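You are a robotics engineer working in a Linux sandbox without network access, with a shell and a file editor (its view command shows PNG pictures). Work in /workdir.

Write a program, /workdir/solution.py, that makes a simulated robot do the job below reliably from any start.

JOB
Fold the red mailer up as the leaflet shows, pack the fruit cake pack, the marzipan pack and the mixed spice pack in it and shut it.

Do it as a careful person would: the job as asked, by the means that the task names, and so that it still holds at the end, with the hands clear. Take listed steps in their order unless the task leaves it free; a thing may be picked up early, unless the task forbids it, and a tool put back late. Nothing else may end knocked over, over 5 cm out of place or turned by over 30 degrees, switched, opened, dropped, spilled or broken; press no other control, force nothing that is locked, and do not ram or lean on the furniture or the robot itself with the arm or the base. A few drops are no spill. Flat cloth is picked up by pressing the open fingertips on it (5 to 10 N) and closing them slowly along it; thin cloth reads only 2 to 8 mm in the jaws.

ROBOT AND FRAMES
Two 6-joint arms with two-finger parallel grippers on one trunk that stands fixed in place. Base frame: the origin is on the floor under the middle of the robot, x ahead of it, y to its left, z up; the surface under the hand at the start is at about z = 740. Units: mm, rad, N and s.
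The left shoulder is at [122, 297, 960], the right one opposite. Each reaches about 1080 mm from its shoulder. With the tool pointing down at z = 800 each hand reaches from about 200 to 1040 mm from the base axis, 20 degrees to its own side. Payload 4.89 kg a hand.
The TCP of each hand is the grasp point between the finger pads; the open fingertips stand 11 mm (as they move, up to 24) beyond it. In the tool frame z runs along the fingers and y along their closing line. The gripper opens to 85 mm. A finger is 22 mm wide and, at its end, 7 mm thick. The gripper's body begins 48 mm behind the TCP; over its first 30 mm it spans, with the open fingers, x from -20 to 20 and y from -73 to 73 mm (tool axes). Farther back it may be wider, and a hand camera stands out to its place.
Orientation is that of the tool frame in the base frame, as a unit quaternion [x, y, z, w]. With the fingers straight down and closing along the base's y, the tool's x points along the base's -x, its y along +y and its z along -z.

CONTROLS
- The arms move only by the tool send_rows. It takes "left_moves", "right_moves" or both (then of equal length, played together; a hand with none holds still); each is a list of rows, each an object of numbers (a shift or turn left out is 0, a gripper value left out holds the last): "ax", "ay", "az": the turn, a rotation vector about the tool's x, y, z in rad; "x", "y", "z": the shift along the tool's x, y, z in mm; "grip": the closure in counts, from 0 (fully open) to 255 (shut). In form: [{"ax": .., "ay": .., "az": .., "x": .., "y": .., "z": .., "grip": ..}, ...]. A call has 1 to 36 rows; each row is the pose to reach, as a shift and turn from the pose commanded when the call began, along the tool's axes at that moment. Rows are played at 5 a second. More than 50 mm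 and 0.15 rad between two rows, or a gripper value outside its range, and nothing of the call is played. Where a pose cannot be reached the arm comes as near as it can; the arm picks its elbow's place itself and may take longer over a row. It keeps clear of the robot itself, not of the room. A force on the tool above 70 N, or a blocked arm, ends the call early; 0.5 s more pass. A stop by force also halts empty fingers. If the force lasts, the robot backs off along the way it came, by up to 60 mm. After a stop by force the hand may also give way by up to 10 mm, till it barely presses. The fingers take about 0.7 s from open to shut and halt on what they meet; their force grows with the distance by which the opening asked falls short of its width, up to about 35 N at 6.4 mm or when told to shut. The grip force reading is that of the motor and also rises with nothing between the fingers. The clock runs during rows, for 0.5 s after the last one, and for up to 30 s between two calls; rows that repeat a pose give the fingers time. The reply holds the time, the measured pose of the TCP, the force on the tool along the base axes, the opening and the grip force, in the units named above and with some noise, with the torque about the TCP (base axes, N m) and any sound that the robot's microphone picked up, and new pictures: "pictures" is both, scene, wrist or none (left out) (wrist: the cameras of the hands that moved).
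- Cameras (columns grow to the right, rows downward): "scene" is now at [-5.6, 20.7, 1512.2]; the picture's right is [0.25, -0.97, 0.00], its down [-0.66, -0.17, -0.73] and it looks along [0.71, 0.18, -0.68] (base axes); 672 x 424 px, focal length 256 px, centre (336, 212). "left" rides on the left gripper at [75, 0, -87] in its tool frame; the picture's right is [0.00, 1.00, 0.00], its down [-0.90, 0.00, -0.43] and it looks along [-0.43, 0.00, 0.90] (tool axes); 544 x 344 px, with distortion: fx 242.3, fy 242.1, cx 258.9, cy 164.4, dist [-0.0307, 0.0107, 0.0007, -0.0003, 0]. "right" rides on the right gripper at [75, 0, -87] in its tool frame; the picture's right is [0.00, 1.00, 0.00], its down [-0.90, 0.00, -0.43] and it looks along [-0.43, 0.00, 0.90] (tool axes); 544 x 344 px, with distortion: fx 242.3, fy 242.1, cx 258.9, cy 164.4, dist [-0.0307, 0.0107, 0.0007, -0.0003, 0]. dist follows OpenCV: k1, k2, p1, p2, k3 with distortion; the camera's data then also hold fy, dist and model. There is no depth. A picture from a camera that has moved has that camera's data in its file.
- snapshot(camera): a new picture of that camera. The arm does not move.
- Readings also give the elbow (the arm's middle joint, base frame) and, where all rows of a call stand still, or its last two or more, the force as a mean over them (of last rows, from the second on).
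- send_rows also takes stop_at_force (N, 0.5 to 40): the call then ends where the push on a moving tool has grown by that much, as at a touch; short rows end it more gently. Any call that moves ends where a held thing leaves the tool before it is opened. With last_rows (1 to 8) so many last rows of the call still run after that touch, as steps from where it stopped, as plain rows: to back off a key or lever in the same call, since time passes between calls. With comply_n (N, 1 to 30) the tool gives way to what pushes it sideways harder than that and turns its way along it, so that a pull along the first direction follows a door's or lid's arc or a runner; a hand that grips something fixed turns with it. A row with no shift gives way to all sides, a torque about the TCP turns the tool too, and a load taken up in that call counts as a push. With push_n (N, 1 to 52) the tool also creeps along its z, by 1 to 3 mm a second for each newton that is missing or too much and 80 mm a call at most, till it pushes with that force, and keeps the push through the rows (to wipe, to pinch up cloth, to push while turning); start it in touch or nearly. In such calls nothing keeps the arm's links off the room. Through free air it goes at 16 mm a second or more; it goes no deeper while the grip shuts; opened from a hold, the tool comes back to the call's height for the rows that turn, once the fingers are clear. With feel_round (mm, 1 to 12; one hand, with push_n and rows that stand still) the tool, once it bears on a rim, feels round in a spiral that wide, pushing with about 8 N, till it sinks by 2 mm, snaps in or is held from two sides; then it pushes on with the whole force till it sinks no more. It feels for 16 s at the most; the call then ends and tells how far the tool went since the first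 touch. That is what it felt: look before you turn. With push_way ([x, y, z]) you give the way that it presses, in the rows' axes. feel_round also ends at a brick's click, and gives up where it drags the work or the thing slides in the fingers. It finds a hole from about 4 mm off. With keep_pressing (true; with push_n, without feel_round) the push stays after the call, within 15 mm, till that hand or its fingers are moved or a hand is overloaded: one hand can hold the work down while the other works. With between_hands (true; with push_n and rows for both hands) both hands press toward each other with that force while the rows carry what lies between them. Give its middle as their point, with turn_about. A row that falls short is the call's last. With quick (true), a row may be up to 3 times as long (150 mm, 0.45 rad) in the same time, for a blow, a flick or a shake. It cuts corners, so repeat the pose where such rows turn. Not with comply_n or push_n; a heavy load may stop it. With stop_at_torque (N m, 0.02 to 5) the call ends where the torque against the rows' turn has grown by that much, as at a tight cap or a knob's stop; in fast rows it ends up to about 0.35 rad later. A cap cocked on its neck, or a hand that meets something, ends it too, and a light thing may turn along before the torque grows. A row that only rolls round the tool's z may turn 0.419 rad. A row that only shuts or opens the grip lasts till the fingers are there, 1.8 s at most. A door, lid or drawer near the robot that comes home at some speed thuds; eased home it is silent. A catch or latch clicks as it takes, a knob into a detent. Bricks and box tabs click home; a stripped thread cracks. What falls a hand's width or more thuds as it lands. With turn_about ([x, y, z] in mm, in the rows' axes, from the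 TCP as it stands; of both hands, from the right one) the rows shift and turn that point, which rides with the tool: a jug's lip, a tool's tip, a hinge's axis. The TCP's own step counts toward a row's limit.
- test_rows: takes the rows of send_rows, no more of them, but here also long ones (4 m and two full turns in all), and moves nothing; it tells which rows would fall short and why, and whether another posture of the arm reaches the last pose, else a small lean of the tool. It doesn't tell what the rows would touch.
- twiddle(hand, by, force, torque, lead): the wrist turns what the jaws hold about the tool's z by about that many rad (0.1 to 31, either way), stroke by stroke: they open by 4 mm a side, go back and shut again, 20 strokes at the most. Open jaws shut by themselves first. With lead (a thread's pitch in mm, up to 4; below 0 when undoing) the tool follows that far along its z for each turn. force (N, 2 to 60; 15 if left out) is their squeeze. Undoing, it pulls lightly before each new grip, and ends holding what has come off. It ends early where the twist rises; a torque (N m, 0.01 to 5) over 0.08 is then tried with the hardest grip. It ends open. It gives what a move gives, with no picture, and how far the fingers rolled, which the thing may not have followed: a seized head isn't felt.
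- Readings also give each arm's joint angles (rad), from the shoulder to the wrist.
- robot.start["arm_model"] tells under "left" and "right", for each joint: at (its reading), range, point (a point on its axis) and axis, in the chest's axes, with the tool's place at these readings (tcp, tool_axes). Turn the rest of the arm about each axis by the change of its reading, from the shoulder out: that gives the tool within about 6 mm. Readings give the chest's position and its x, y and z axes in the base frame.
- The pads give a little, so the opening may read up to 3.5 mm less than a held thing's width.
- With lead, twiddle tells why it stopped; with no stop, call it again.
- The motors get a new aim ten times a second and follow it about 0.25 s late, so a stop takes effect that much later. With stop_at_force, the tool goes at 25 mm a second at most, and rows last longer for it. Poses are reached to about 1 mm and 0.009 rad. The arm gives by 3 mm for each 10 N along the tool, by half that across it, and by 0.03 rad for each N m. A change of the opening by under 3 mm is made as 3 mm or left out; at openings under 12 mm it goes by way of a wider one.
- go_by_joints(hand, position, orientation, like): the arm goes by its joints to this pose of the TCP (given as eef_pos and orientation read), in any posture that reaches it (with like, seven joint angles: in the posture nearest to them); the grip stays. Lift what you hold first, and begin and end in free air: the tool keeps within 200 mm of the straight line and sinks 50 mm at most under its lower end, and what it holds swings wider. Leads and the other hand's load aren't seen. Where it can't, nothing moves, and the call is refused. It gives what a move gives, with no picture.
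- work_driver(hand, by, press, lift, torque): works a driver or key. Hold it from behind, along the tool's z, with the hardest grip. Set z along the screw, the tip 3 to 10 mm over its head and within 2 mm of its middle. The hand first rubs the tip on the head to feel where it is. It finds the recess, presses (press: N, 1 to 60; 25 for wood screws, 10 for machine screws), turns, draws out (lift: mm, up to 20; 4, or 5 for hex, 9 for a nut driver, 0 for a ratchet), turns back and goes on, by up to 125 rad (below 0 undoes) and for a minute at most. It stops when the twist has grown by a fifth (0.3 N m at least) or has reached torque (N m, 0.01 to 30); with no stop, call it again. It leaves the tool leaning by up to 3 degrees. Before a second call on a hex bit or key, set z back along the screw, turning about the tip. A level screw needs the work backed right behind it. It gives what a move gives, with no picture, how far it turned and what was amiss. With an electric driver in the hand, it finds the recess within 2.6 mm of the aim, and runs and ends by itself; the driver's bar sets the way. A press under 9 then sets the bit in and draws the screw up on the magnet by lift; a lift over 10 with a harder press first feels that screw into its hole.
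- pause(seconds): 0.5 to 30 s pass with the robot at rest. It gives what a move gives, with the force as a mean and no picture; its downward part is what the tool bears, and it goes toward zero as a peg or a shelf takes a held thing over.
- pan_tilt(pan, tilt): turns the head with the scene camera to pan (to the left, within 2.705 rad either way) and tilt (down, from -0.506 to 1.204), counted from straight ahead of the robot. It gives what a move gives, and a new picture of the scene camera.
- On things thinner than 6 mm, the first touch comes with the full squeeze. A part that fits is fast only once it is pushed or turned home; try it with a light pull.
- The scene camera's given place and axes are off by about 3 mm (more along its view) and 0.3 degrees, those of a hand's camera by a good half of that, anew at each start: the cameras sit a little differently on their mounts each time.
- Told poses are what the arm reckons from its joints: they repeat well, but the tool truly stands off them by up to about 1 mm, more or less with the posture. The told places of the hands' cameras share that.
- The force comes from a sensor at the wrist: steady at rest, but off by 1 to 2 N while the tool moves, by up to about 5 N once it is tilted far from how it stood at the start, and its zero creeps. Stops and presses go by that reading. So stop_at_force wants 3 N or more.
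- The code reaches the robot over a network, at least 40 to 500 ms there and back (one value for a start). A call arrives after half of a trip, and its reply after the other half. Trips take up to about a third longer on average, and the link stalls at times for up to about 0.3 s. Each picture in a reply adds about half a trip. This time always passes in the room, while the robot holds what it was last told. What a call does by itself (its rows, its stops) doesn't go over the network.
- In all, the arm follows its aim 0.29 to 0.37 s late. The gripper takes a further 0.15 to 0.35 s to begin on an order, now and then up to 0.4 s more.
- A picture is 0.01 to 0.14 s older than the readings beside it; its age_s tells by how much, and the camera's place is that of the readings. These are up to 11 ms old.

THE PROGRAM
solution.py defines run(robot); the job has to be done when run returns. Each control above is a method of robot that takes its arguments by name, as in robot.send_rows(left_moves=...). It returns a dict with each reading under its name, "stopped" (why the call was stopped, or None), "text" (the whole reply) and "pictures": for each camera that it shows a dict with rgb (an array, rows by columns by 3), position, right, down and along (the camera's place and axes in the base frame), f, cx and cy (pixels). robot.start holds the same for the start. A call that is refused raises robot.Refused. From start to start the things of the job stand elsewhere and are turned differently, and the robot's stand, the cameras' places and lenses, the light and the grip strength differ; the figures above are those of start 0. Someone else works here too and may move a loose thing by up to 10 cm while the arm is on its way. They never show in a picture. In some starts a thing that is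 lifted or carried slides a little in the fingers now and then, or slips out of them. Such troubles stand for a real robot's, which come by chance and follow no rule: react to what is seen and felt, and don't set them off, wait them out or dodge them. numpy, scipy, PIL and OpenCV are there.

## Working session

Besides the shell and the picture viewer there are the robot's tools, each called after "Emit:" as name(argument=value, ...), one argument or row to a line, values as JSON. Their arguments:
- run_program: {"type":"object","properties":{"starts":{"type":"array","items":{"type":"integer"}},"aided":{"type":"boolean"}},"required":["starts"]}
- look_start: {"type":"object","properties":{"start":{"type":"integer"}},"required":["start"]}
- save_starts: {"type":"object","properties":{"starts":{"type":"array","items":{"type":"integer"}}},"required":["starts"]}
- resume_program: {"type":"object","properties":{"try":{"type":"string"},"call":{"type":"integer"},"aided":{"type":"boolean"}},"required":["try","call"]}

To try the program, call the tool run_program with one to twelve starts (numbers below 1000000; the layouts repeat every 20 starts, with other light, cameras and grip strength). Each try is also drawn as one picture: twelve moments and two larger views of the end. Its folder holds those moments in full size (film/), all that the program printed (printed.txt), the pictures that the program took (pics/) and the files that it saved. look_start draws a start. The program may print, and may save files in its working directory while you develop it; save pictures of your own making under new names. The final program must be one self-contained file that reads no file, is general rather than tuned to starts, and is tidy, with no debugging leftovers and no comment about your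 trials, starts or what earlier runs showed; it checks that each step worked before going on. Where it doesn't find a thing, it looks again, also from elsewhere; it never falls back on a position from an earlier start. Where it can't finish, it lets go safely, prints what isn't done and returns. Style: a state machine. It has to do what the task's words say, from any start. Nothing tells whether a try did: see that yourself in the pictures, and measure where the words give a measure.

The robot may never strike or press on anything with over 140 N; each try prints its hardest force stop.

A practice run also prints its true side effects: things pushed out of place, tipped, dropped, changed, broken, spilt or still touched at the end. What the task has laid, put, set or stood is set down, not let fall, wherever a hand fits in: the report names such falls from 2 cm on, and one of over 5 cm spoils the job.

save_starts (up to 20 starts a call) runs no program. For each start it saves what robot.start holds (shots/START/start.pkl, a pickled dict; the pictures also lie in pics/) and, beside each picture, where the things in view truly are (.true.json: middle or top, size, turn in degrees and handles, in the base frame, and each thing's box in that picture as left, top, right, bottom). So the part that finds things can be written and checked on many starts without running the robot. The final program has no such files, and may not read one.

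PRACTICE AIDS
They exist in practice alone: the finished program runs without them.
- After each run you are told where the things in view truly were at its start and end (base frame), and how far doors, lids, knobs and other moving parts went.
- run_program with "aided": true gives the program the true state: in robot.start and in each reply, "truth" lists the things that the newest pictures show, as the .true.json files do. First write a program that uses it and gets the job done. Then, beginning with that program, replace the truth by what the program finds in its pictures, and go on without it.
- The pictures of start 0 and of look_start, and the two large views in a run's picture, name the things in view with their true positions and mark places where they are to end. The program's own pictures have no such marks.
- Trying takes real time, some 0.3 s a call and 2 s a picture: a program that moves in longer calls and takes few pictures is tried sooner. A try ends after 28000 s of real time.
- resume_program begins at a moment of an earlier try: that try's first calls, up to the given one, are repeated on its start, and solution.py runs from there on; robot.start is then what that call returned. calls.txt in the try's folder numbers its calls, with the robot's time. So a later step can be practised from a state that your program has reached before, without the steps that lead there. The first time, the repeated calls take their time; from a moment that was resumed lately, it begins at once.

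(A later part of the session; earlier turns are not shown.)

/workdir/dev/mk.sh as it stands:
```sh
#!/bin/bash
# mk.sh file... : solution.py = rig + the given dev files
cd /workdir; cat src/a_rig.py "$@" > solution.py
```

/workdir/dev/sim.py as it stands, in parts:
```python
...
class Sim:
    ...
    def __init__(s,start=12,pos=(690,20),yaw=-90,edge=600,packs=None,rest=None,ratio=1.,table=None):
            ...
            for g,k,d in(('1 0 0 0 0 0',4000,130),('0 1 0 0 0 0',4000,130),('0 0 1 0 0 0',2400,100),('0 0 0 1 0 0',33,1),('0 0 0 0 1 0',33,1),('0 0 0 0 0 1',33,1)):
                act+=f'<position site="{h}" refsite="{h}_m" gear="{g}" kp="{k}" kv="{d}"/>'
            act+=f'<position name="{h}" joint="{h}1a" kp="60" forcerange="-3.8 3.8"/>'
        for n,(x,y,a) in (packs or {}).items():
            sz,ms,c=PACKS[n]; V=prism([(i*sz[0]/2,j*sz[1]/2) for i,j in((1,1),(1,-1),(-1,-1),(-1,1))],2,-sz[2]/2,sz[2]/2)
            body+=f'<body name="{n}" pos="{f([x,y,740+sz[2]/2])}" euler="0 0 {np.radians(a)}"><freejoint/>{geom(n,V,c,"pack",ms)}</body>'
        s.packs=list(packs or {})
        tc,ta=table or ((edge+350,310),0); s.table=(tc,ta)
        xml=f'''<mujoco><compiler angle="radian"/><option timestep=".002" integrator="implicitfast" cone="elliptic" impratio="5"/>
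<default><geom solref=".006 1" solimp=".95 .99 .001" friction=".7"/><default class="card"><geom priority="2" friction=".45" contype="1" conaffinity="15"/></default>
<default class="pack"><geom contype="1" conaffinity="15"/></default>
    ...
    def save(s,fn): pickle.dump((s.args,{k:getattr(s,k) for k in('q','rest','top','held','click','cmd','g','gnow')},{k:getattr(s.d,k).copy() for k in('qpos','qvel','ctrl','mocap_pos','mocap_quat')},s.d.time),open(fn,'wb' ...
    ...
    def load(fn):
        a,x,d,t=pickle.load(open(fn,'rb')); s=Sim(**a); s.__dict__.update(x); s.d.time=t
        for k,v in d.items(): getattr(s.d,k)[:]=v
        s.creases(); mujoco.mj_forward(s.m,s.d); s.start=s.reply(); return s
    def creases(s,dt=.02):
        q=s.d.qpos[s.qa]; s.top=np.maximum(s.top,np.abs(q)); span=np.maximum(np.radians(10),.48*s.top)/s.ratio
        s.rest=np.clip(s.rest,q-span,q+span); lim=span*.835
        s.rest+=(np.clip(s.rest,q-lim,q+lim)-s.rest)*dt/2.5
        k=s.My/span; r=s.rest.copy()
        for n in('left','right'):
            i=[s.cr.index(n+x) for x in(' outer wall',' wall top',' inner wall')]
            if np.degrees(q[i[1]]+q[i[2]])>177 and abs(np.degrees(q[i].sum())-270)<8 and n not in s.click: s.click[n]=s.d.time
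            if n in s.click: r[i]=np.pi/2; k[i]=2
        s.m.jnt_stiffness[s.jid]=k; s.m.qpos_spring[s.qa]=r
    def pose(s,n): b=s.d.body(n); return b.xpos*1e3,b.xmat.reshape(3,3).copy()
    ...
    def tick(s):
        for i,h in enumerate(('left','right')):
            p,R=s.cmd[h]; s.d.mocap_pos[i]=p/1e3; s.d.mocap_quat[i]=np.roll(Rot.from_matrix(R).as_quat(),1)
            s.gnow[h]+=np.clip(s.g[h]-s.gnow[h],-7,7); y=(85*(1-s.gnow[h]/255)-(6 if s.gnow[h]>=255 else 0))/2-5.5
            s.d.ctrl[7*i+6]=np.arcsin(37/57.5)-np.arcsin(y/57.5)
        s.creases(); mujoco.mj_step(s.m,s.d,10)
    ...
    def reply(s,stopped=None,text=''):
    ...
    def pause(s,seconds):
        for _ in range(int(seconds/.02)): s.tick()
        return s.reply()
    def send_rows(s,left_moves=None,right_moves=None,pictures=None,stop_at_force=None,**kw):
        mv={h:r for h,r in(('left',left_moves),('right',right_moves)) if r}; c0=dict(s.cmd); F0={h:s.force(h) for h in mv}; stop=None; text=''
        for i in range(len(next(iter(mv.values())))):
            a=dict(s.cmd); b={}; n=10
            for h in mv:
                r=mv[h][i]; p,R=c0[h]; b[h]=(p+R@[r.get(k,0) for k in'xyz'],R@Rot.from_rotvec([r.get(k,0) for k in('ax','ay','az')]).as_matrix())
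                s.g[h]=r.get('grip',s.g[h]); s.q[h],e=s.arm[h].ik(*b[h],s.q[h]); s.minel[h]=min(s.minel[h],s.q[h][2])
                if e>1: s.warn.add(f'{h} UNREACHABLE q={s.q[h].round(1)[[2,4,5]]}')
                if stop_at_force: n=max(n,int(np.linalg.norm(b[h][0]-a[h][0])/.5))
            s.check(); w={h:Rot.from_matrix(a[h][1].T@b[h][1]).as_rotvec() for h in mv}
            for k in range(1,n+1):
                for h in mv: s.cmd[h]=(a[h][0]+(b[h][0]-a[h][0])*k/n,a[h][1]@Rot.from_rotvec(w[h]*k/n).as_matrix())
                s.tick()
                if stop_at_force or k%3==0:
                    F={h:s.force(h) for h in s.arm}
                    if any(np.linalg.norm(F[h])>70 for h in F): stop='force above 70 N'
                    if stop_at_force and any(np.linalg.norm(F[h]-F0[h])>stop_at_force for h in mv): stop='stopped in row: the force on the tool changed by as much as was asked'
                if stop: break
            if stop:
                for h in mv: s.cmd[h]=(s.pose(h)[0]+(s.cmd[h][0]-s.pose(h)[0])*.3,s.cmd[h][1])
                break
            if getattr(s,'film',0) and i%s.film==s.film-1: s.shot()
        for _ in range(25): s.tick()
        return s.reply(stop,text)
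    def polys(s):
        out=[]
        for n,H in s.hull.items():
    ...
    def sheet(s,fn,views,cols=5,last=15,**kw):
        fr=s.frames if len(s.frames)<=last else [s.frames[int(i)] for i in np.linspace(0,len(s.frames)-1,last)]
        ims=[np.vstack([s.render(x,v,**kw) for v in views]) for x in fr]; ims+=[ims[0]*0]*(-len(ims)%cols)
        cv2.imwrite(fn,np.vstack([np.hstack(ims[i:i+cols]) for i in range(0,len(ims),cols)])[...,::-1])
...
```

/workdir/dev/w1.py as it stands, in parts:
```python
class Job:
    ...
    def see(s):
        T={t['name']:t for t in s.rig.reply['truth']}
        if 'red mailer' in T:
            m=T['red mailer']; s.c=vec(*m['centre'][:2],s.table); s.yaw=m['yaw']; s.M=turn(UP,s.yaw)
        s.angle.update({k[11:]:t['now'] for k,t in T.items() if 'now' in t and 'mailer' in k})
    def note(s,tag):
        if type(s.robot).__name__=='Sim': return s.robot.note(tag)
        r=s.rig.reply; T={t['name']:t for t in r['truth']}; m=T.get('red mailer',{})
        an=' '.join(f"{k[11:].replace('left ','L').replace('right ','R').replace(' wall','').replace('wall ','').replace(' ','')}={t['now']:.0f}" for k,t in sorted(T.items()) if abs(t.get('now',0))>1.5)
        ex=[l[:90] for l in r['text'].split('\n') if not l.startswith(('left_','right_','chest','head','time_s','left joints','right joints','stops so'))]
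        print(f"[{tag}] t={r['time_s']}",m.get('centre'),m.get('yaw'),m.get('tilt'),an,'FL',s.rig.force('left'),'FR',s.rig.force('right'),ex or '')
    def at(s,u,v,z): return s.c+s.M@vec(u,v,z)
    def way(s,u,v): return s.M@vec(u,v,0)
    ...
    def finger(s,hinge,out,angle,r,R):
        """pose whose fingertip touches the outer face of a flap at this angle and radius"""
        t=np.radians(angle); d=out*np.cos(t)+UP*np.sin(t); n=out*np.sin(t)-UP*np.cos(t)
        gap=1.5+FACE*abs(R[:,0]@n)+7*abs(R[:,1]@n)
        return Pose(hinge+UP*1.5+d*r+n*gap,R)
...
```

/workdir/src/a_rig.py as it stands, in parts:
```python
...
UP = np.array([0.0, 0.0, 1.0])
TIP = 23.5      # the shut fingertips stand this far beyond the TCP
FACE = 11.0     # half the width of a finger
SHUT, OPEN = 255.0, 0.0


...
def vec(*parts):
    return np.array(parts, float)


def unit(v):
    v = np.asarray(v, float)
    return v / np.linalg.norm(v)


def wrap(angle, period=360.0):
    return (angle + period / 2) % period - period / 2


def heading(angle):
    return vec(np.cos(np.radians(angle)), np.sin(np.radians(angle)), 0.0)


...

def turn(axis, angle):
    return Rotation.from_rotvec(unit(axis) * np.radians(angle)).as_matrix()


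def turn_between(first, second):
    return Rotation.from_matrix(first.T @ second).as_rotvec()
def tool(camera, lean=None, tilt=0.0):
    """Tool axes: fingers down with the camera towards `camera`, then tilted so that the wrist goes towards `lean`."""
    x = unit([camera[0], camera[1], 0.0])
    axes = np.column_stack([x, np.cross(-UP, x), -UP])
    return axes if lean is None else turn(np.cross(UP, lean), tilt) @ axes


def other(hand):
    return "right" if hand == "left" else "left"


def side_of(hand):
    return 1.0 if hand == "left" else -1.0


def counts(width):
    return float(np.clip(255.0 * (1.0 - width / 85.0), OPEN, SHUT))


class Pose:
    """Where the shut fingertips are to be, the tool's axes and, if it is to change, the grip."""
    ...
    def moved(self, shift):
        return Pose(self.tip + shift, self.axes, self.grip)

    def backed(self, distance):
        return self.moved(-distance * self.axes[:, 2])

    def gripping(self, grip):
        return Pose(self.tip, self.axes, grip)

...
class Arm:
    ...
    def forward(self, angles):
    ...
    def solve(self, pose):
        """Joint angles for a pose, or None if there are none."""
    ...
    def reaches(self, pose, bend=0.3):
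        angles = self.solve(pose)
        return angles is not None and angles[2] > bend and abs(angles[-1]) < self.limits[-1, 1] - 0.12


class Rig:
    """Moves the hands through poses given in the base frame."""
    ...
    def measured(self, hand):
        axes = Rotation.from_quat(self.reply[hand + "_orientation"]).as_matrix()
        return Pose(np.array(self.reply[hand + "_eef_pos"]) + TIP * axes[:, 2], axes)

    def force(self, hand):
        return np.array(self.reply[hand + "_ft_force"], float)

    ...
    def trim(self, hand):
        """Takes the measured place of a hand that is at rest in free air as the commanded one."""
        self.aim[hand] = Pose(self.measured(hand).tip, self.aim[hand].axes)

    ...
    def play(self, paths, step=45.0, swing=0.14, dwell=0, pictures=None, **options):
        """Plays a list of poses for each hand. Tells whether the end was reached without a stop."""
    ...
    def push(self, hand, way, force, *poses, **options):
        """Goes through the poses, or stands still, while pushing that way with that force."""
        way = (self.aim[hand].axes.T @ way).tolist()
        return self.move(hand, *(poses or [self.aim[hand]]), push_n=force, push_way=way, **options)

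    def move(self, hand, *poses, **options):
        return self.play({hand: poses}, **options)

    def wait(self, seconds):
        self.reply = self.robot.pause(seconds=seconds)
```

Emit:
run_program(
  starts=[9],
  aided=true,
)

```text
start 9: the program ran to its end; ended at 13 s after 8 calls; force stops 0; side effects: gift box is still touched; picture: runs/015_start9/film.png
truly, at the start (base frame, mm): red mailer middle [774.0, 333.0, 741.0], turned 180.0 degrees; fruit cake pack middle [796.0, 608.0, 755.0], turned 11.0 degrees; red mailer inside top [774.0, 329.0, 743.0], turned 180.0 degrees; marzipan pack middle [631.0, 66.0, 749.0], turned 81.0 degrees; mixed spice pack middle [733.0, 4.0, 750.0], turned 159.0 degrees; red mailer right front ear middle [658.0, 420.0, 741.0], turned to -0.0 degrees (shut 90.0, open 0.0); red mailer right inner wall middle [587.0, 333.0, 741.0], turned to -0.0 degrees (shut 90.0, open 0.0); red mailer right wall top middle [619.0, 333.0, 741.0], turned to -0.0 degrees (shut 90.0, open 0.0); red mailer right lid wing middle [669.0, 157.0, 741.0], turned to 0.0 degrees (shut 90.0, open 0.0); red mailer right outer wall middle [651.0, 333.0, 741.0], turned to -0.0 degrees (shut 90.0, open 0.0); red mailer tuck flap middle [772.0, 75.0, 741.0], turned to -0.0 degrees (shut 90.0, open 0.0); red mailer lid middle [773.0, 158.0, 741.0], turned to -0.0 degrees (shut 90.0, open 0.0); red mailer right back ear middle [657.0, 246.0, 741.0], turned to 0.0 degrees (shut 90.0, open 0.0); red mailer front wall middle [774.0, 420.0, 741.0], turned to 0.0 degrees (shut 90.0, open 0.0)
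truly, at the end (base frame, mm): red mailer middle [774.0, 332.0, 741.0], turned 180.0 degrees; fruit cake pack middle [796.0, 608.0, 755.0], turned 11.0 degrees; red mailer inside top [774.0, 328.0, 743.0], turned 180.0 degrees; marzipan pack middle [631.0, 66.0, 749.0], turned 81.0 degrees; mixed spice pack middle [733.0, 4.0, 750.0], turned 159.0 degrees; red mailer back wall middle [773.0, 244.0, 741.0], turned to 0.0 degrees (shut 90.0, open 0.0); red mailer front wall middle [774.0, 420.0, 742.0], turned to 0.2 degrees (shut 90.0, open 0.0); red mailer left front ear middle [890.0, 418.0, 742.0], turned to 0.0 degrees (shut 90.0, open 0.0); red mailer right back ear middle [657.0, 246.0, 741.0], turned to 0.0 degrees (shut 90.0, open 0.0); red mailer right outer wall middle [651.0, 333.0, 741.0], turned to 0.0 degrees (shut 90.0, open 0.0); red mailer left back ear middle [889.0, 245.0, 741.0], turned to 0.0 degrees (shut 90.0, open 0.0); red mailer left outer wall middle [896.0, 332.0, 741.0], turned to 0.0 degrees (shut 90.0, open 0.0); red mailer lid middle [773.0, 158.0, 742.0], turned to -0.0 degrees (shut 90.0, open 0.0); red mailer right wall top middle [619.0, 333.0, 742.0], turned to -0.0 degrees (shut 90.0, open 0.0); red mailer right front ear middle [658.0, 420.0, 742.0], turned to 0.0 degrees (shut 90.0, open 0.0); red mailer left wall top middle [929.0, 331.0, 742.0], turned to -0.0 degrees (shut 90.0, open 0.0)
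truly, parts that move: red mailer right front ear turns from 90 (shut) to 0 (open) degrees: -0 at the start, -0 to -0 on the way, 0 at the end; red mailer right inner wall turns from 90 (shut) to 0 (open) degrees: -0 at the start, -0 to -0 on the way, -0 at the end; red mailer right wall top turns from 90 (shut) to 0 (open) degrees: -0 at the start, -0 to -0 on the way, -0 at the end; red mailer right lid wing turns from 90 (shut) to 0 (open) degrees: 0 at the start, 0 to 0 on the way, 0 at the end; red mailer right outer wall turns from 90 (shut) to 0 (open) degrees: -0 at the start, -0 to -0 on the way, 0 at the end; red mailer tuck flap turns from 90 (shut) to 0 (open) degrees: -0 at the start, -0 to -0 on the way, -0 at the end; red mailer lid turns from 90 (shut) to 0 (open) degrees: -0 at the start, -0 to -0 on the way, -0 at the end; red mailer right back ear turns from 90 (shut) to 0 (open) degrees: 0 at the start, 0 to 0 on the way, 0 at the end
lag [0.2 1.1 0.5] [-0.3  1.   1.7]
[hold] t=5.2 [774.0, 333.0, 741.0] 180.0 0  FL [0.  0.4 0.1] FR [-4.   0.4 20.8] 
time_s: 5.2
left_eef_pos: [808.6, 466.7, 784.2]
left_orientation: [0.708, 0.706, 0.001, -0.001]
left_ft_force: [0.0, 0.4, 0.1]
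left_mean force: [0.04, 0.24, 0.16]
left_ft_torque: [-0.05, -0.02, 0.0]
left_gripper_width: 0.0
left_finger_force: 17.1
left_joint angles: [-0.243, 0.833, 0.0, 1.335, 2.166, 1.573, -1.815]
left_elbow: [366.9, 487.9, 1245.9]
right_eef_pos: [768.2, 293.0, 764.0]
right_orient
[0.  0.8 4.6]
[down] t=6.2 [774.0, 333.0, 741.0] 180.0 0  FL [-0.3  0.6  0.2] FR [-4.2  0.4 24. ] 
[-0.4  0.6  0.9]
[push] t=7.5 [774.0, 333.0, 741.0] 180.0 0  FL [-0.4  9.5  0.5] FR [-4.1  0.2 23.8] 
[808.6 460.2 741.1] 57.26590379402438
time_s: 7.5
left_eef_pos: [808.6, 459.9, 764.6]
left_orientation: [0.707, 0.707, 0.004, -0.004]
left_ft_force: [-0.4, 9.5, 0.5]
left_mean force: [-0.03, 4.13, 0.06]
left_ft_torque: [0.14, -0.05, 0.0]
left_gripper_width: 0.0
left_finger_force: 13.7
left_joint angles: [-0.229, 0.859, 0.0, 1.344, 2.204, 1.581, -1.799]
left_elbow: [375.2, 486.1, 1237.9]
right_eef_pos: [768.2, 293.0, 763.9]
right_orien
[lift5] t=8.6 [774.0, 332.0, 741.0] 180.0 0 front=4 FL [ 3.  10.1 -1.2] FR [-4.7 -0.5 24.5] 
[809.  459.5 745.4]
[lift12] t=9.7 [774.0, 332.0, 741.0] 180.0 0 front=12 FL [ 3.2  9.7 -2.4] FR [-4.6 -0.9 24.3] 
[809.  458.5 752.2]
[lift25] t=11.2 [774.0, 332.0, 741.0] 180.0 0  FL [ 0.   0.2 -0.3] FR [-3.6  0.  23.8] 
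[808.5 451.9 765.2]
[lift40] t=12.7 [774.0, 332.0, 741.0] 180.0 0  FL [-0.4  0.3 -0.5] FR [-4.1  0.  23.6] 
[808.5 434.  777.5]
```

```bash
cd /workdir
python3 - <<'E'
import pickle,numpy as np
st=pickle.load(open('shots/9/start.pkl','rb'))
for h in('left','right'): print(h,st['arm_model'][h]['range'],st['arm_model'][h]['at'],st['arm_model'][h]['point'])
E
cat > dev/e9.py <<'E'
def run(robot):
    np.set_printoptions(precision=1,suppress=True)
    j=Job(robot); rig=j.rig
    out=j.way(0,-1); hinge=j.at(0,-58.9,0); R=tool(out)
    P=Pose(j.at(0,30,3),tool(vec(-1,0,0),heading(-110),45))
    start=Pose(j.at(-25,-116.2-FACE-5,-0.7),R,SHUT)
    rig.play({'left':[start.moved(UP*120),start.moved(UP*20)],'right':[P.backed(120).moved(UP*50).gripping(SHUT),P.moved(UP*8)]})
    rig.push('right',-UP,35,keep_pressing=True,dwell=2); j.note('hold')
    rig.move('left',start,step=15); j.note('down'); print(rig.measured('left').tip-start.tip)
    rig.push('left',-out,16,dwell=1); j.note('push'); p0=rig.aim['left']; print(p0.tip,(p0.tip-hinge)@out-FACE)
    f=lambda a:-out*57.3*(1-np.cos(np.radians(a)))+UP*57.3*np.sin(np.radians(a))
    for a0,a in((0,25),(25,50)):
        p0=rig.aim['left']; m=np.radians(a0*1.4)
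        rig.push('left',-out*np.cos(m)-UP*np.sin(m),16,*[p0.moved(f(x)-f(a0)) for x in np.arange(a0+5,a+1,5)]); j.note(f'lift{a}'); print(rig.aim['left'].tip)
    rig.move('left',start.moved(UP*50+out*6),start.moved(UP*4+out*4)); j.note('rest'); rig.trim('left')
    R2=tool(out,out,25); hinge=j.at(-25,-58.9,0)
    rig.move('left',Pose(hinge+out*66+UP*7,R2),Pose(hinge+out*56+UP*9,R2)); j.note('under')
    for a in(45,70,100,125,137):
        rig.move('left',j.finger(hinge,out,a,44,R2),step=15); j.note(f'a{a}')
    rig.wait(4); j.note('held')
    rig.move('left',*[j.finger(hinge,out,a,46,R2) for a in(120,100,80,65)]); j.note('off')
    # side flap, far side
    rig.move('left',rig.aim['left'].moved(UP*100))
    j.see(); out=j.way(-1,0); R=tool(j.way(1,0)); hinge=j.at(-93.4,0,0)
    print(rig.arm['left'].solve(Pose(j.at(-230,0,0),R)))
E
dev/mk.sh dev/w1.py dev/e9.py
```

```text
left [[-2.96706, 2.96706], [-1.65806, 1.95477], [0.0, 0.0], [0.03491, 2.86234], [-1.15192, 4.76475], [-2.96706, 2.96706], [-3.05433, 3.05433]] [-0.52185, -0.17994, 0.0, 2.06664, 1.8867, 1.56975, -0.52238] [[60.0, 420.0, 0.0], [128.8, 300.4, 0.0], [128.8, 300.4, 0.0], [-2.4, 376.0, 418.1], [320.6, 561.7, 296.4], [383.9, 451.6, 296.4], [470.6, 501.4, 196.4]]
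right [[-2.96706, 2.96706], [-1.65806, 1.95477], [0.0, 0.0], [0.03491, 2.86234], [-1.15192, 4.76475], [-2.96706, 2.96706], [-3.05433, 3.05433]] [0.42377, 0.31015, 0.0, 1.53188, 1.84185, 1.57202, 0.42726] [[60.0, -420.0, 0.0], [3.3, -294.2, 0.0], [3.3, -294.2, 0.0], [175.3, -360.3, 404.7], [519.6, -205.0, 299.7], [467.4, -89.2, 299.7], [558.6, -48.2, 199.7]]
```

Emit:
run_program(
  starts=[9],
  aided=true,
)

```text
start 9: the program ran to its end; ended at 27 s after 16 calls; force stops 0; side effects: gift box is still touched; picture: runs/016_start9/film.png
truly, at the start (base frame, mm): red mailer middle [774.0, 333.0, 741.0], turned 180.0 degrees; fruit cake pack middle [796.0, 608.0, 755.0], turned 11.0 degrees; red mailer inside top [774.0, 329.0, 743.0], turned 180.0 degrees; marzipan pack middle [631.0, 66.0, 749.0], turned 81.0 degrees; mixed spice pack middle [733.0, 4.0, 750.0], turned 159.0 degrees; red mailer right front ear middle [658.0, 420.0, 741.0], turned to -0.0 degrees (shut 90.0, open 0.0); red mailer right inner wall middle [587.0, 333.0, 741.0], turned to -0.0 degrees (shut 90.0, open 0.0); red mailer right wall top middle [619.0, 333.0, 741.0], turned to -0.0 degrees (shut 90.0, open 0.0); red mailer right lid wing middle [669.0, 157.0, 741.0], turned to 0.0 degrees (shut 90.0, open 0.0); red mailer right outer wall middle [651.0, 333.0, 741.0], turned to -0.0 degrees (shut 90.0, open 0.0); red mailer tuck flap middle [772.0, 75.0, 741.0], turned to -0.0 degrees (shut 90.0, open 0.0); red mailer lid middle [773.0, 158.0, 741.0], turned to -0.0 degrees (shut 90.0, open 0.0); red mailer right back ear middle [657.0, 246.0, 741.0], turned to 0.0 degrees (shut 90.0, open 0.0); red mailer front wall middle [774.0, 420.0, 741.0], turned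 to 0.0 degrees (shut 90.0, open 0.0)
truly, at the end (base frame, mm): red mailer middle [774.0, 332.0, 741.0], turned 180.0 degrees; fruit cake pack middle [796.0, 608.0, 755.0], turned 11.0 degrees; red mailer inside top [774.0, 328.0, 743.0], turned 180.0 degrees; marzipan pack middle [631.0, 66.0, 749.0], turned 81.0 degrees; mixed spice pack middle [733.0, 4.0, 750.0], turned 159.0 degrees; red mailer back wall middle [773.0, 244.0, 742.0], turned to 0.2 degrees (shut 90.0, open 0.0); red mailer front wall middle [775.0, 398.0, 769.0], turned to 77.1 degrees (shut 90.0, open 0.0); red mailer right back ear middle [657.0, 247.0, 742.0], turned to 0.0 degrees (shut 90.0, open 0.0); red mailer right outer wall middle [652.0, 333.0, 741.0], turned to 0.0 degrees (shut 90.0, open 0.0); red mailer left back ear middle [890.0, 245.0, 742.0], turned to 0.0 degrees (shut 90.0, open 0.0); red mailer lid middle [773.0, 158.0, 742.0], turned to -0.0 degrees (shut 90.0, open 0.0); red mailer left outer wall middle [897.0, 331.0, 742.0], turned to 0.0 degrees (shut 90.0, open 0.0); red mailer right front ear middle [659.0, 399.0, 768.0], turned to -0.9 degrees (shut 90.0, open 0.0); red mailer right wall top middle [619.0, 334.0, 742.0], turned to -0.0 degrees (shut 90.0, open 0.0); red mailer left front ear middle [891.0, 397.0, 768.0], turned to -0.9 degrees (shut 90.0, open 0.0); red mailer right lid wing middle [669.0, 157.0, 742.0], turned to -0.0 degrees (shut 90.0, open 0.0)
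truly, parts that move: red mailer right front ear turns from 90 (shut) to 0 (open) degrees: -0 at the start, -0.9 to -0 on the way, -0.9 at the end; red mailer right inner wall turns from 90 (shut) to 0 (open) degrees: -0 at the start, -0 to -0 on the way, -0 at the end; red mailer right wall top turns from 90 (shut) to 0 (open) degrees: -0 at the start, -0 to -0 on the way, -0 at the end; red mailer right lid wing turns from 90 (shut) to 0 (open) degrees: 0 at the start, 0 to 0 on the way, -0 at the end; red mailer right outer wall turns from 90 (shut) to 0 (open) degrees: -0 at the start, -0 to -0 on the way, 0 at the end; red mailer tuck flap turns from 90 (shut) to 0 (open) degrees: -0 at the start, -0 to -0 on the way, -0 at the end; red mailer lid turns from 90 (shut) to 0 (open) degrees: -0 at the start, -0 to -0 on the way, -0 at the end; red mailer right back ear turns from 90 (shut) to 0 (open) degrees: 0 at the start, 0 to 0 on the way, 0 at the end
[hold] t=5.3 [774.0, 333.0, 741.0] 180.0 0  FL [-0.2  0.3  0.2] FR [-5.1 -0.1 24.2] 
[down] t=7.2 [774.0, 333.0, 741.0] 180.0 0  FL [-0.9  0.2  2.3] FR [-6.4 -1.1 33.4] 
[-0.6  0.5  0.9]
[push] t=8.3 [774.0, 333.0, 741.0] 180.0 0  FL [0.3 8.4 2.4] FR [-6.5 -1.5 33.7] 
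[798.9 460.1 740.4] 57.19904131782346
[lift25] t=10.0 [774.0, 333.0, 741.0] 180.0 0 front=23 FL [ 0.7 12.9 -0.4] FR [-6.6 -1.3 33.9] 
[799.3 455.7 763.4]
[lift50] t=11.7 [774.0, 332.0, 741.0] 180.0 0 front=52 FL [-2.1 11.6  6.8] FR [-6.  -1.6 33. ] 
[799.5 438.2 786.1]
[rest] t=13.0 [774.0, 332.0, 741.0] 180.0 0 front=21 FL [0.6 0.3 0.8] FR [-6.1 -1.3 33.9] 
[under] t=14.7 [774.0, 332.0, 741.0] 180.0 0 front=25 FL [-0.4  3.7 -0.2] FR [-6.1 -1.  33.8] 
[a45] t=15.8 [774.0, 332.0, 741.0] 180.0 0 front=48 FL [ 0.   5.4 -0.9] FR [-6.1 -0.4 33.5] 
[a70] t=16.8 [774.0, 332.0, 742.0] 180.0 0 front=66 FL [-0.6  4.8 -4.8] FR [-6.2 -1.1 34. ] 
[a100] t=17.9 [774.0, 332.0, 741.0] 180.0 0 front=98 FL [ 0.1  5.3 -1.7] FR [-6.3 -0.6 33.7] 
[a125] t=19.1 [774.0, 332.0, 741.0] 180.0 0 front=122 FL [-0.7  4.9 -0.5] FR [-6.1 -0.6 33.6] 
[a137] t=20.0 [774.0, 332.0, 741.0] 180.0 0 front=134 FL [-1.1  4.9  1.7] FR [-5.7 -1.2 34. ] 
[held] t=24.5 [774.0, 332.0, 741.0] 180.0 0 front=135 FL [-0.7  4.3  1.3] FR [-5.5 -1.  33.6] 
[off] t=26.0 [774.0, 332.0, 741.0] 180.0 0 front=77 FL [ 0.1  0.5 -0.2] FR [-6.  -1.5 34.1] 
None
```

```bash
cd /workdir
python3 - <<'E'
s=open('dev/sim.py').read()
s=s.replace('''span=np.maximum(np.radians(10),.48*s.top)/s.ratio''','''span=np.maximum(np.radians(16),np.radians(10)+.4*s.top)/s.ratio''')
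s=s.replace('''k=s.My/span; r=''','''k=s.My/.9*(.75+.5*np.minimum(1,s.top/1.22))/span; r=''')
s=s.replace('lim=span*.835','lim=span*.87')
s=s.replace('cone="elliptic" impratio="5"','cone="elliptic" impratio="30"')
s=s.replace("pictures=None,stop_at_force=None,**kw):","pictures=None,stop_at_force=None,push_n=None,push_way=(0,0,1),**kw):")
s=s.replace("""stop=None; text=''
        for i in""","""stop=None; text=''; off=np.zeros(3)
        if push_n:
            ph=next(iter(mv)); way=c0[ph][1]@unit(push_way); Ff=-s.force(ph)@way
            for k in range(300):
                Ff+=(-s.force(ph)@way-Ff)*.3
                if Ff>.7*push_n: break
                off+=way*np.clip(push_n-Ff,-10,10)*.02*1.5; s.cmd[ph]=(c0[ph][0]+off,c0[ph][1]); s.tick()
        for i in""")
s=s.replace("b[h]=(p+R@[r.get(k,0) for k in'xyz'],","b[h]=(p+off+R@[r.get(k,0) for k in'xyz'],")
s=s.replace("""                s.tick()
                if stop_at_force or""","""                if push_n:
                    Ff+=(-s.force(ph)@way-Ff)*.3; d=way*np.clip(push_n-Ff,-10,10)*.02*1.5; off+=d
                    a[ph]=(a[ph][0]+d,a[ph][1]); b[ph]=(b[ph][0]+d,b[ph][1])
                s.tick()
                if stop_at_force or""")
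s=s.replace("for h in mv: s.cmd[h]=(s.pose(h)[0]+(s.cmd","for h in s.arm: s.cmd[h]=(s.pose(h)[0]+(s.cmd")
s=s.replace("""        for _ in range(25): s.tick()
        return s.reply(stop,text)""","""        for _ in range(25):
            if push_n and not stop: Ff+=(-s.force(ph)@way-Ff)*.3; s.cmd[ph]=(s.cmd[ph][0]+way*np.clip(push_n-Ff,-10,10)*.02*1.5,s.cmd[ph][1])
            s.tick()
        return s.reply(stop,text)""")
s=s.replace('''<geom priority="2" friction=".45"''','''<geom priority="2" solref=".008 1" friction=".45"''')
open('dev/sim.py','w').write(s)
E
cat > src/b_model.py <<'E'


def mirrored(outline):
    return outline + [(-u, v) for u, v in outline[::-1]]


def blank_panels():
    """The flat mailer: for each panel its parent, a point on its crease, the crease's axis and its outline.

    u runs along the front wall to the right, v from the middle of the base towards the lid.
    """
    panels = {
        "base": (None, (0, 0), (1, 0), mirrored([(93.4, -58.9), (93.4, 58.9)])),
        "front wall": ("base", (0, -58.9), (-1, 0), mirrored([(90, -116.2), (90, -58.9)])),
        "back wall": ("base", (0, 58.9), (1, 0), mirrored([(90, 58.9), (90, 117)])),
        "lid": ("back wall", (0, 117), (1, 0), mirrored([(82, 117), (82, 231.6)])),
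        "tuck flap": ("lid", (0, 231.6), (1, 0), mirrored([(76, 231.6), (76, 268), (71, 279), (60, 283.5)])),
    }
    right_half = {
        "front ear": ("front wall", [(90, -62), (143.5, -62), (143.5, -98.5), (119, -112), (90, -114.2)]),
        "back ear": ("back wall", [(90, 62), (143.5, 62), (143.5, 99), (119, 112.5), (90, 115)]),
        "outer wall": ("base", [(93.4, -60), (151.5, -60), (151.5, 60), (93.4, 60)]),
        "wall top": ("outer wall", [(151.5, -56), (158.2, -56), (158.2, 56), (151.5, 56)]),
        "inner wall": ("wall top", [(158.2, -55.7), (212.7, -53), (212.7, 53), (158.2, 55.7)]),
        "lid wing": ("lid", [(82, 120), (94, 124), (108, 136), (120, 152), (129.5, 168), (129.5, 208), (82, 225)]),
    }
    for side, sign in (("right ", 1), ("left ", -1)):
        for name, (parent, outline) in right_half.items():
            panels[side + name] = (side + parent if parent in right_half else parent,
                                   (sign * outline[0][0], 0), (0, -sign), [(sign * u, v) for u, v in outline])
    return panels


PANELS = blank_panels()
CARD = 3.0
HALF_LENGTH, HALF_WIDTH, WALL_HEIGHT = 93.4, 58.9, 58.1


class Mailer:
    """The mailer's place on the table and how far each crease is folded, in degrees."""

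    def __init__(self, centre, yaw, folds=None):
        self.centre, self.yaw = np.array(centre, float), yaw
        self.folds = dict.fromkeys(PANELS, 0.0) | (folds or {})
        self.axes = turn(UP, yaw)

    def placed(self, centre, yaw):
        return Mailer(centre, yaw, self.folds)

    def folded(self, folds):
        return Mailer(self.centre, self.yaw, self.folds | folds)

    def at(self, u, v, height=0.0):
        return self.centre + self.axes @ vec(u, v, height)

    def way(self, u, v):
        return self.axes @ unit([u, v, 0.0])

    def frame(self, name):
        """Rotation and shift that take a panel from the flat blank to its place."""
        parent, point, axis, _ = PANELS[name]
        if parent is None:
            return self.axes, self.centre + UP * CARD / 2
        rotation, shift = self.frame(parent)
        point, fold = vec(*point, 0.0), turn([*axis, 0.0], self.folds[name])
        return rotation @ fold, shift + rotation @ (point - fold @ point)

    def point(self, name, u, v):
        rotation, shift = self.frame(name)
        return shift + rotation @ vec(u, v, 0.0)

    def outline(self, name):
        rotation, shift = self.frame(name)
        return np.array(PANELS[name][3]) @ rotation[:, :2].T + shift

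    def touching(self, name, u, v, axes, gap=0.0):
        """Pose in which the shut fingertips touch the outside of a panel at that point of the blank."""
        outside = -self.frame(name)[0][:, 2]
        reach = FACE * abs(axes[:, 0] @ outside) + BACK * abs(axes[:, 1] @ outside)
        return Pose(self.point(name, u, v) + outside * (CARD / 2 + reach + gap), axes)
E
python3 - <<'E'
s=open('/workdir/src/a_rig.py').read()
s=s.replace("FACE = 11.0     # half the width of a finger\n","FACE = 11.0     # half the width of a finger\nBACK = 7.0      # thickness of a fingertip\n")
s=s.replace('''def turn(axis, angle):
    return Rotation.from_rotvec(unit(axis) * np.radians(angle)).as_matrix()
''','''def turn(axis, angle):
    x, y, z = unit(axis)
    cross = np.array([[0.0, -z, y], [z, 0.0, -x], [-y, x, 0.0]])
    return np.eye(3) + np.sin(np.radians(angle)) * cross + (1.0 - np.cos(np.radians(angle))) * cross @ cross
''')
s=s.replace('''def side_of(hand):
    return 1.0 if hand == "left" else -1.0
''','''def side_of(hand):
    return 1.0 if hand == "right" else -1.0
''')
s=s.replace('''    def wait(self''','''    def route(self, hand, goal, height):
        """Poses that lead over that height to the goal, rolling the way that the wrist allows."""
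        arm, now = self.arm[hand], self.aim[hand]
        first, last = (pose.moved(UP * max(0.0, height - pose.tip[2])) for pose in (now, goal))
        path = [first.gripping(goal.grip), last, goal]
        ends = [arm.solve(pose) for pose in (first, last)]
        if all(angles is not None for angles in ends) and abs(ends[0][-1] - ends[1][-1]) > 2.0:
            path.insert(1, Pose((first.tip + last.tip) / 2, arm.forward(np.mean(ends, axis=0))[1]))
        return path

    def wait(self''')
open('/workdir/src/a_rig.py','w').write(s)
E
cat > src/d_fold.py <<'E'


FRONT_FACING = -79.0    # the mailer's yaw at which both arms get at it alike


def own_side(hand):
    return heading(FRONT_FACING) * side_of(hand)


def leaning(way, tilt):
    """Tool axes that lean out that way, with the camera on the upper side."""
    return tool(-way, way, tilt)


def arc(length, out, angle):
    return length * (out * np.cos(np.radians(angle)) + UP * np.sin(np.radians(angle)))


class Folder:
    """The moves that fold the mailer."""

    def ready(self, hand):
        out = own_side(hand)
        return Pose(self.box.centre + out * 190 + UP * 200, leaning(out, 40), SHUT)

    def stand_back(self, *hands):
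        self.rig.play({hand: self.rig.route(hand, self.ready(hand), self.box.centre[2] + 200) for hand in hands})

    def holding(self, hand, box, u, v, tilt=40.0):
        return Pose(box.at(u, v, CARD + FACE * np.sin(np.radians(tilt))), leaning(own_side(hand), tilt), SHUT)

    def hold(self, hand, pose, force):
        """Presses the base of the mailer to the table."""
        self.rig.move(hand, pose.backed(130).moved(UP * 30), pose.moved(UP * 25), pose.moved(UP * 3))
        self.rig.push(hand, -UP, force, keep_pressing=True, dwell=1)

    def let_go(self, hand):
        self.rig.move(hand, self.rig.aim[hand].moved(UP * 25), self.rig.aim[hand].backed(130).moved(UP * 30))
        self.rig.trim(hand)

    def upright(self, hand, point, out):
        """Fingers straight down with a flat side towards a flap's edge, the camera outwards if the wrist allows it."""
        for camera in (out, -out):
            if self.rig.arm[hand].reaches(Pose(point, tool(camera))):
                return tool(camera)
        return None

    def prise(self, hand, hinge, out, length, axes, force, top):
        """Lifts a flat flap by the friction on its edge until its crease takes a set, and gets under the edge."""
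        rig = self.rig
        start = Pose(hinge + out * (length + FACE + 6) - UP * 0.6, axes, SHUT)
        rig.move(hand, *rig.route(hand, start.moved(UP * 20), hinge[2] + 120))
        rig.trim(hand)
        rig.move(hand, start, step=12)
        rig.push(hand, -out, force, dwell=1)
        self.note("pushed")
        for low, high in ((0.0, top / 2), (top / 2, top)):
            now = rig.aim[hand].moved(-arc(length, out, low))
            rig.push(hand, -arc(1.0, out, low * 1.4), force,
                     *[now.moved(arc(length, out, angle)) for angle in np.linspace(low, high, 6)[1:]])
            self.note("lifted")
        rig.move(hand, Pose((*start.tip[:2], rig.aim[hand].tip[2]), axes), start.moved(UP * 4))
        rig.trim(hand)

    def wall_worker(self, box, v):
        return "right" if box.way(0, v) @ own_side("right") > 0 else "left"

    def fold_front_wall(self):
        rig, box = self.rig, self.box
        hand = self.wall_worker(box, -1)
        out = box.way(0, -1)
        side = box.way(1, 0) @ own_side(hand)
        sign = 1.0 if side > 0 else -1.0
        axes = self.upright(hand, box.at(0, -135), out)
        self.hold(other(hand), self.holding(other(hand), box, -22 * sign, 30, 45), 35)
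        self.prise(hand, box.at(-22 * sign, -HALF_WIDTH), out, 57.3, axes, 16, 50)
        self.note("set")
        hinge = box.at(40 * side, -HALF_WIDTH)
        line = [(63, 3), (54, 3), (47, 14), (38, 24), (20, 34), (0, 38)]
        path = [Pose(hinge + out * (ahead + FACE) + UP * height, axes) for ahead, height in line]
        bend = [box.folded({"front wall": angle}).point("front wall", 40 * side, -HALF_WIDTH - 44) for angle in (105, 122, 137)]
        path += [Pose(point + out * (FACE + 1) + UP, axes) for point in bend]
        rig.move(hand, *path, step=15)
        rig.wait(4.0)
        self.note("over")
        rig.move(hand, *path[-2:-6:-1], path[-5].moved(out * 15 + UP * 60))
        self.let_go(other(hand))

    def carry(self, hand, centre, yaw):
        """Takes the mailer by its front wall and slides it to another place and yaw."""
        rig, box = self.rig, self.box
        turning = wrap(yaw - box.yaw)
        stages = [box, box.placed(centre, box.yaw)] + [box.placed(centre, box.yaw + turning * k / 8) for k in range(1, 9)]
        for sign in (1, -1):
            path = [Pose(stage.at(0, -HALF_WIDTH, 16), tool(stage.way(sign, 0))) for stage in stages]
            rolls = [rig.arm[hand].solve(pose) for pose in path]
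            if all(rig.arm[hand].reaches(pose) for pose in path) and np.abs(np.diff(np.array(rolls)[:, -1])).max() < 2:
                break
        else:
            return False
        above = path[0].moved(box.way(0, -1) * 6).gripping(counts(45))
        rig.move(hand, *rig.route(hand, above.moved(UP * 70), box.centre[2] + 200), above.moved(UP * 20))
        rig.move(hand, path[0].gripping(SHUT), dwell=4)
        self.note("pinched")
        rig.move(hand, *[pose.moved(UP * 4) for pose in path], path[-1], step=25, swing=0.11)
        self.note("carried")
        away = path[-1].moved(stages[-1].way(0, -1) * 6).gripping(counts(40))
        rig.move(hand, path[-1].gripping(counts(40)), away, away, away.moved(UP * 80))
        self.box = stages[-1]
        return True

    def fold_back_wall(self):
        rig, box = self.rig, self.box
        hand = self.wall_worker(box, 1)
        out, hinge, length = box.way(0, 1), box.at(0, HALF_WIDTH), 224.6
        self.hold(other(hand), self.holding(other(hand), box, 0, -5, 38), 22)
        self.prise(hand, hinge, out, length, tool(out), 6, 40)
        self.note("set")
        axes = tool(out, out, 40)
        path = [Pose(hinge + out * (length + FACE - 5) + UP * 4, tool(out)),
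                Pose(hinge + arc(length + 4, out, 30) + out * FACE - UP * 35, tool(out, out, 15))]
        for angle, radius in ((45, 190), (60, 150), (75, 110), (90, 65), (100, 46), (112, 46), (124, 46), (137, 46)):
            path.append(box.folded({"back wall": angle}).touching("back wall", 0, HALF_WIDTH + radius, axes))
        rig.move(hand, *path, step=22)
        rig.wait(4.0)
        self.note("over")
        rig.move(hand, *path[-2:-5:-1], path[-4].moved(out * 45), path[-4].moved(out * 150 + UP * 40), step=25)
        self.let_go(other(hand))

    def fold_ear(self, hand, end):
        """Folds an ear well past square, so that it springs back to square."""
        rig, box, side = self.rig, self.box, side_of(hand)
        ear, wall, sign = f"{hand} {end} ear", f"{end} wall", 1.0 if end == "back" else -1.0
        rest = box.folds[wall]
        path = []
        for angle, wall_angle, tilt, swing in EAR_PATH:
            axes = leaning(turn(UP, -swing * side * (end == "back")) @ box.way(side, 0), tilt)
            bent = box.folded({ear: angle, wall: rest + wall_angle})
            path.append(bent.touching(ear, side * 131, sign * (HALF_WIDTH + 22), axes))
        outside = path[0].moved(box.way(0, sign) * 14)
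        rig.move(hand, outside.moved(box.way(side, 0) * 60 + UP * 70), outside.moved(box.way(side, 0) * 25), outside)
        rig.move(hand, *path, step=15)
        rig.wait(4.0)
        self.note(ear + " over")
        rig.move(hand, *path[-2:2:-1], path[3].moved(box.way(side, 0) * 50 + UP * 20), step=25)


EAR_PATH = ((0, 0, 45, 0), (25, 5, 45, 0), (50, 8, 45, 0), (75, 8, 42, 5), (100, 4, 38, 10), (120, -3, 34, 15),
            (138, -7, 30, 20), (154, -9, 28, 22))
E
cat > dev/dbg.py <<'E'


class Dev(Folder):
    def __init__(s,robot):
        s.rig=Rig(robot); s.robot=robot; s.box=Mailer((0,0,740),0); s.see(); np.set_printoptions(precision=1,suppress=True)
    def truth(s): return {t['name']:t for t in s.rig.reply['truth']}
    def see(s):
        T=s.truth()
        if 'red mailer' in T:
            m=T['red mailer']; s.box=s.box.placed(vec(*m['centre'][:2],740),m['yaw'])
        s.box=s.box.folded({k[11:]:t['now'] for k,t in T.items() if 'now' in t and 'mailer' in k})
    def note(s,tag):
        if type(s.robot).__name__=='Sim': return s.robot.note(tag)
        r=s.rig.reply; T=s.truth(); m=T.get('red mailer',{})
        an=' '.join(f"{k[11:].replace('left ','L').replace('right ','R').replace(' wall','').replace('wall ','').replace(' ','')}={t['now']:.0f}" for k,t in sorted(T.items()) if abs(t.get('now',0))>1.5)
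        ex=[l[:110] for l in r['text'].split('\n') if not l.startswith(('left_','right_','chest','head','time_s','left joints','right joints','stops so'))]
        print(f"[{tag}] t={r['time_s']}",[round(x) for x in m.get('centre',[])],m.get('yaw'),m.get('tilt') or '',an,'FL',s.rig.force('left'),'FR',s.rig.force('right'),ex or '')
E
cat > dev/mk.sh <<'E'
#!/bin/bash
# mk.sh file... : solution.py = sources + dev hooks + the given dev files
cd /workdir; cat src/*.py dev/dbg.py "$@" > solution.py
E
cat > dev/loc.py <<'E'
import sys,time,glob; sys.path.insert(0,'/workdir/dev')
from sim import Sim
for _f in sorted(glob.glob('/workdir/src/*.py'))+['/workdir/dev/dbg.py']: exec(compile(open(_f).read(),_f,'exec'))
E
cat > dev/t1.py <<'E'
exec(open('dev/loc.py').read())
s=Sim(start=9,pos=(774,333),yaw=180); j=Dev(s); t=time.time()
j.stand_back('left','right'); j.note('ready')
j.fold_front_wall(); j.stand_back('left','right'); j.see(); j.note('front')
W=vec(700,180,740)
print(j.carry('left',W,190)); j.stand_back('left','right'); j.see(); j.note('moved')
j.fold_back_wall(); j.stand_back('left','right'); j.see(); j.note('back')
print(j.carry('left',W,FRONT_FACING)); j.stand_back('left','right'); j.see(); j.note('moved')
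s.save('/tmp/s1.pkl'); print(time.time()-t)
s.sheet('v1.png',[(1,.3,-.3)],cols=6,last=18,scale=.45,W=260,H=200,centre=(0,40,110))
E
python3 dev/t1.py
```

```text
[ready] t=3.7 [774.0, 333.0, 741.5] 180.0 tilt0  |  | Fmax 0 elbow 0.53  
[pushed] t=16.7 [774.2, 331.7, 741.4] 180.0 tilt0  | r_pad>base:9 l_pad>table:1 l_pad>frontwall:4 | Fmax 36 elbow 0.03 ['right UNREACHABLE q=[0.  0.8 1.9]', 'right UNREACHABLE q=[0.  0.8 2. ]', 'right UNREACHABLE q=[0.2 0.8 1.9]'] 
[lifted] t=18.2 [774.2, 330.9, 741.3] -180.0 tilt0 front=27 | l_pad>table:0 l_pad>frontwall:4 r_pad>base:8 | Fmax 34 elbow 1.39  
[lifted] t=19.7 [774.2, 330.7, 741.3] -180.0 tilt0 front=67 | l_pad>frontwall:4 r_pad>base:8 | Fmax 34 elbow 1.38  
[set] t=20.6 [774.2, 330.7, 741.3] -180.0 tilt0 front=30 | l_pad>frontwall:1 r_pad>base:8 | Fmax 33 elbow 1.38  
[over] t=27.5 [774.2, 330.4, 741.3] -179.9 tilt0 front=132 | r_pad>base:8 l_pad>frontwall:1 | Fmax 34 elbow 1.45  
[front] t=37.3 [774.2, 330.5, 741.5] -179.9 tilt0 front=76 | l_pad>frontwall:1 r_pad>base:8 | Fmax 34 elbow 0.03 ['right UNREACHABLE q=[0.  0.8 2. ]', 'right UNREACHABLE q=[0.4 0.8 1.9]', 'right link 1 low'] 
[pinched] t=43.3 [774.2, 330.5, 741.8] -179.9 tilt0 front=90 | l_pad>frontwall:9 | Fmax 1 elbow 1.21  
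[carried] t=47.2 [700.0, 180.0, 742.2] -170.0 tilt1 front=89 | l_pad>frontwall:23 | Fmax 4 elbow 1.47  
True
[moved] t=52.6 [701.3, 173.0, 741.6] -170.0 tilt0 front=76 | l_pad>frontwall:9 | Fmax 0 elbow 0.52  
[pushed] t=65.9 [701.1, 173.9, 741.3] -169.9 tilt0 front=76 | l_pad>base:6 r_pad>table:2 r_pad>tuckflap:2 | Fmax 24 elbow 1.13  
[lifted] t=67.4 [701.1, 174.1, 741.4] -169.9 tilt0 front=76 back=8 lid=14 tuckflap=8 | r_pad>table:1 r_pad>tuckflap:3 l_pad>base:5 | Fmax 22 elbow 1.26  
[lifted] t=68.9 [701.1, 174.2, 741.3] -169.9 tilt0 front=76 back=14 lid=33 tuckflap=8 | r_pad>tuckflap:3 l_pad>base:5 | Fmax 21 elbow 1.14  
[set] t=70.6 [701.1, 174.1, 741.3] -169.9 tilt0 front=76 lid=8 | r_pad>tuckflap:1 l_pad>base:5 | Fmax 22 elbow 1.19  
[over] t=79.5 [700.9, 174.8, 741.3] -169.8 tilt0 front=76 back=16 lid=154 tuckflap=-38 | l_pad>base:6 r_pad>tuckflap:4 r_pad>lid:4 l_palm>tuckflap:3 l_link>tuckflap:2 | Fmax 23 elbow 1.20  
[back] t=89.9 [700.9, 174.7, 741.6] -169.8 tilt0 front=76 back=8 lid=91 tuckflap=-16 | r_pad>lid:3 l_pad>base:5 l_link>tuckflap:2 l_palm>tuckflap:0 | Fmax 21 elbow 1.22  
[pinched] t=95.7 [700.8, 175.6, 741.9] -169.8 tilt0 front=90 back=8 lid=91 tuckflap=-16 | l_pad>frontwall:13 | Fmax 1 elbow 1.51  
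[carried] t=100.0 [699.9, 180.7, 742.7] -79.0 tilt1 front=89 back=8 lid=91 tuckflap=-16 | l_pad>frontwall:32 l_link2>frontwall:23 | Fmax 6 elbow 1.67  
True
[moved] t=103.8 [705.1, 181.7, 741.6] -79.0 tilt0 front=76 back=8 lid=91 tuckflap=-16 | l_pad>frontwall:9 | Fmax 0 elbow 1.24  
12.36940598487854
```

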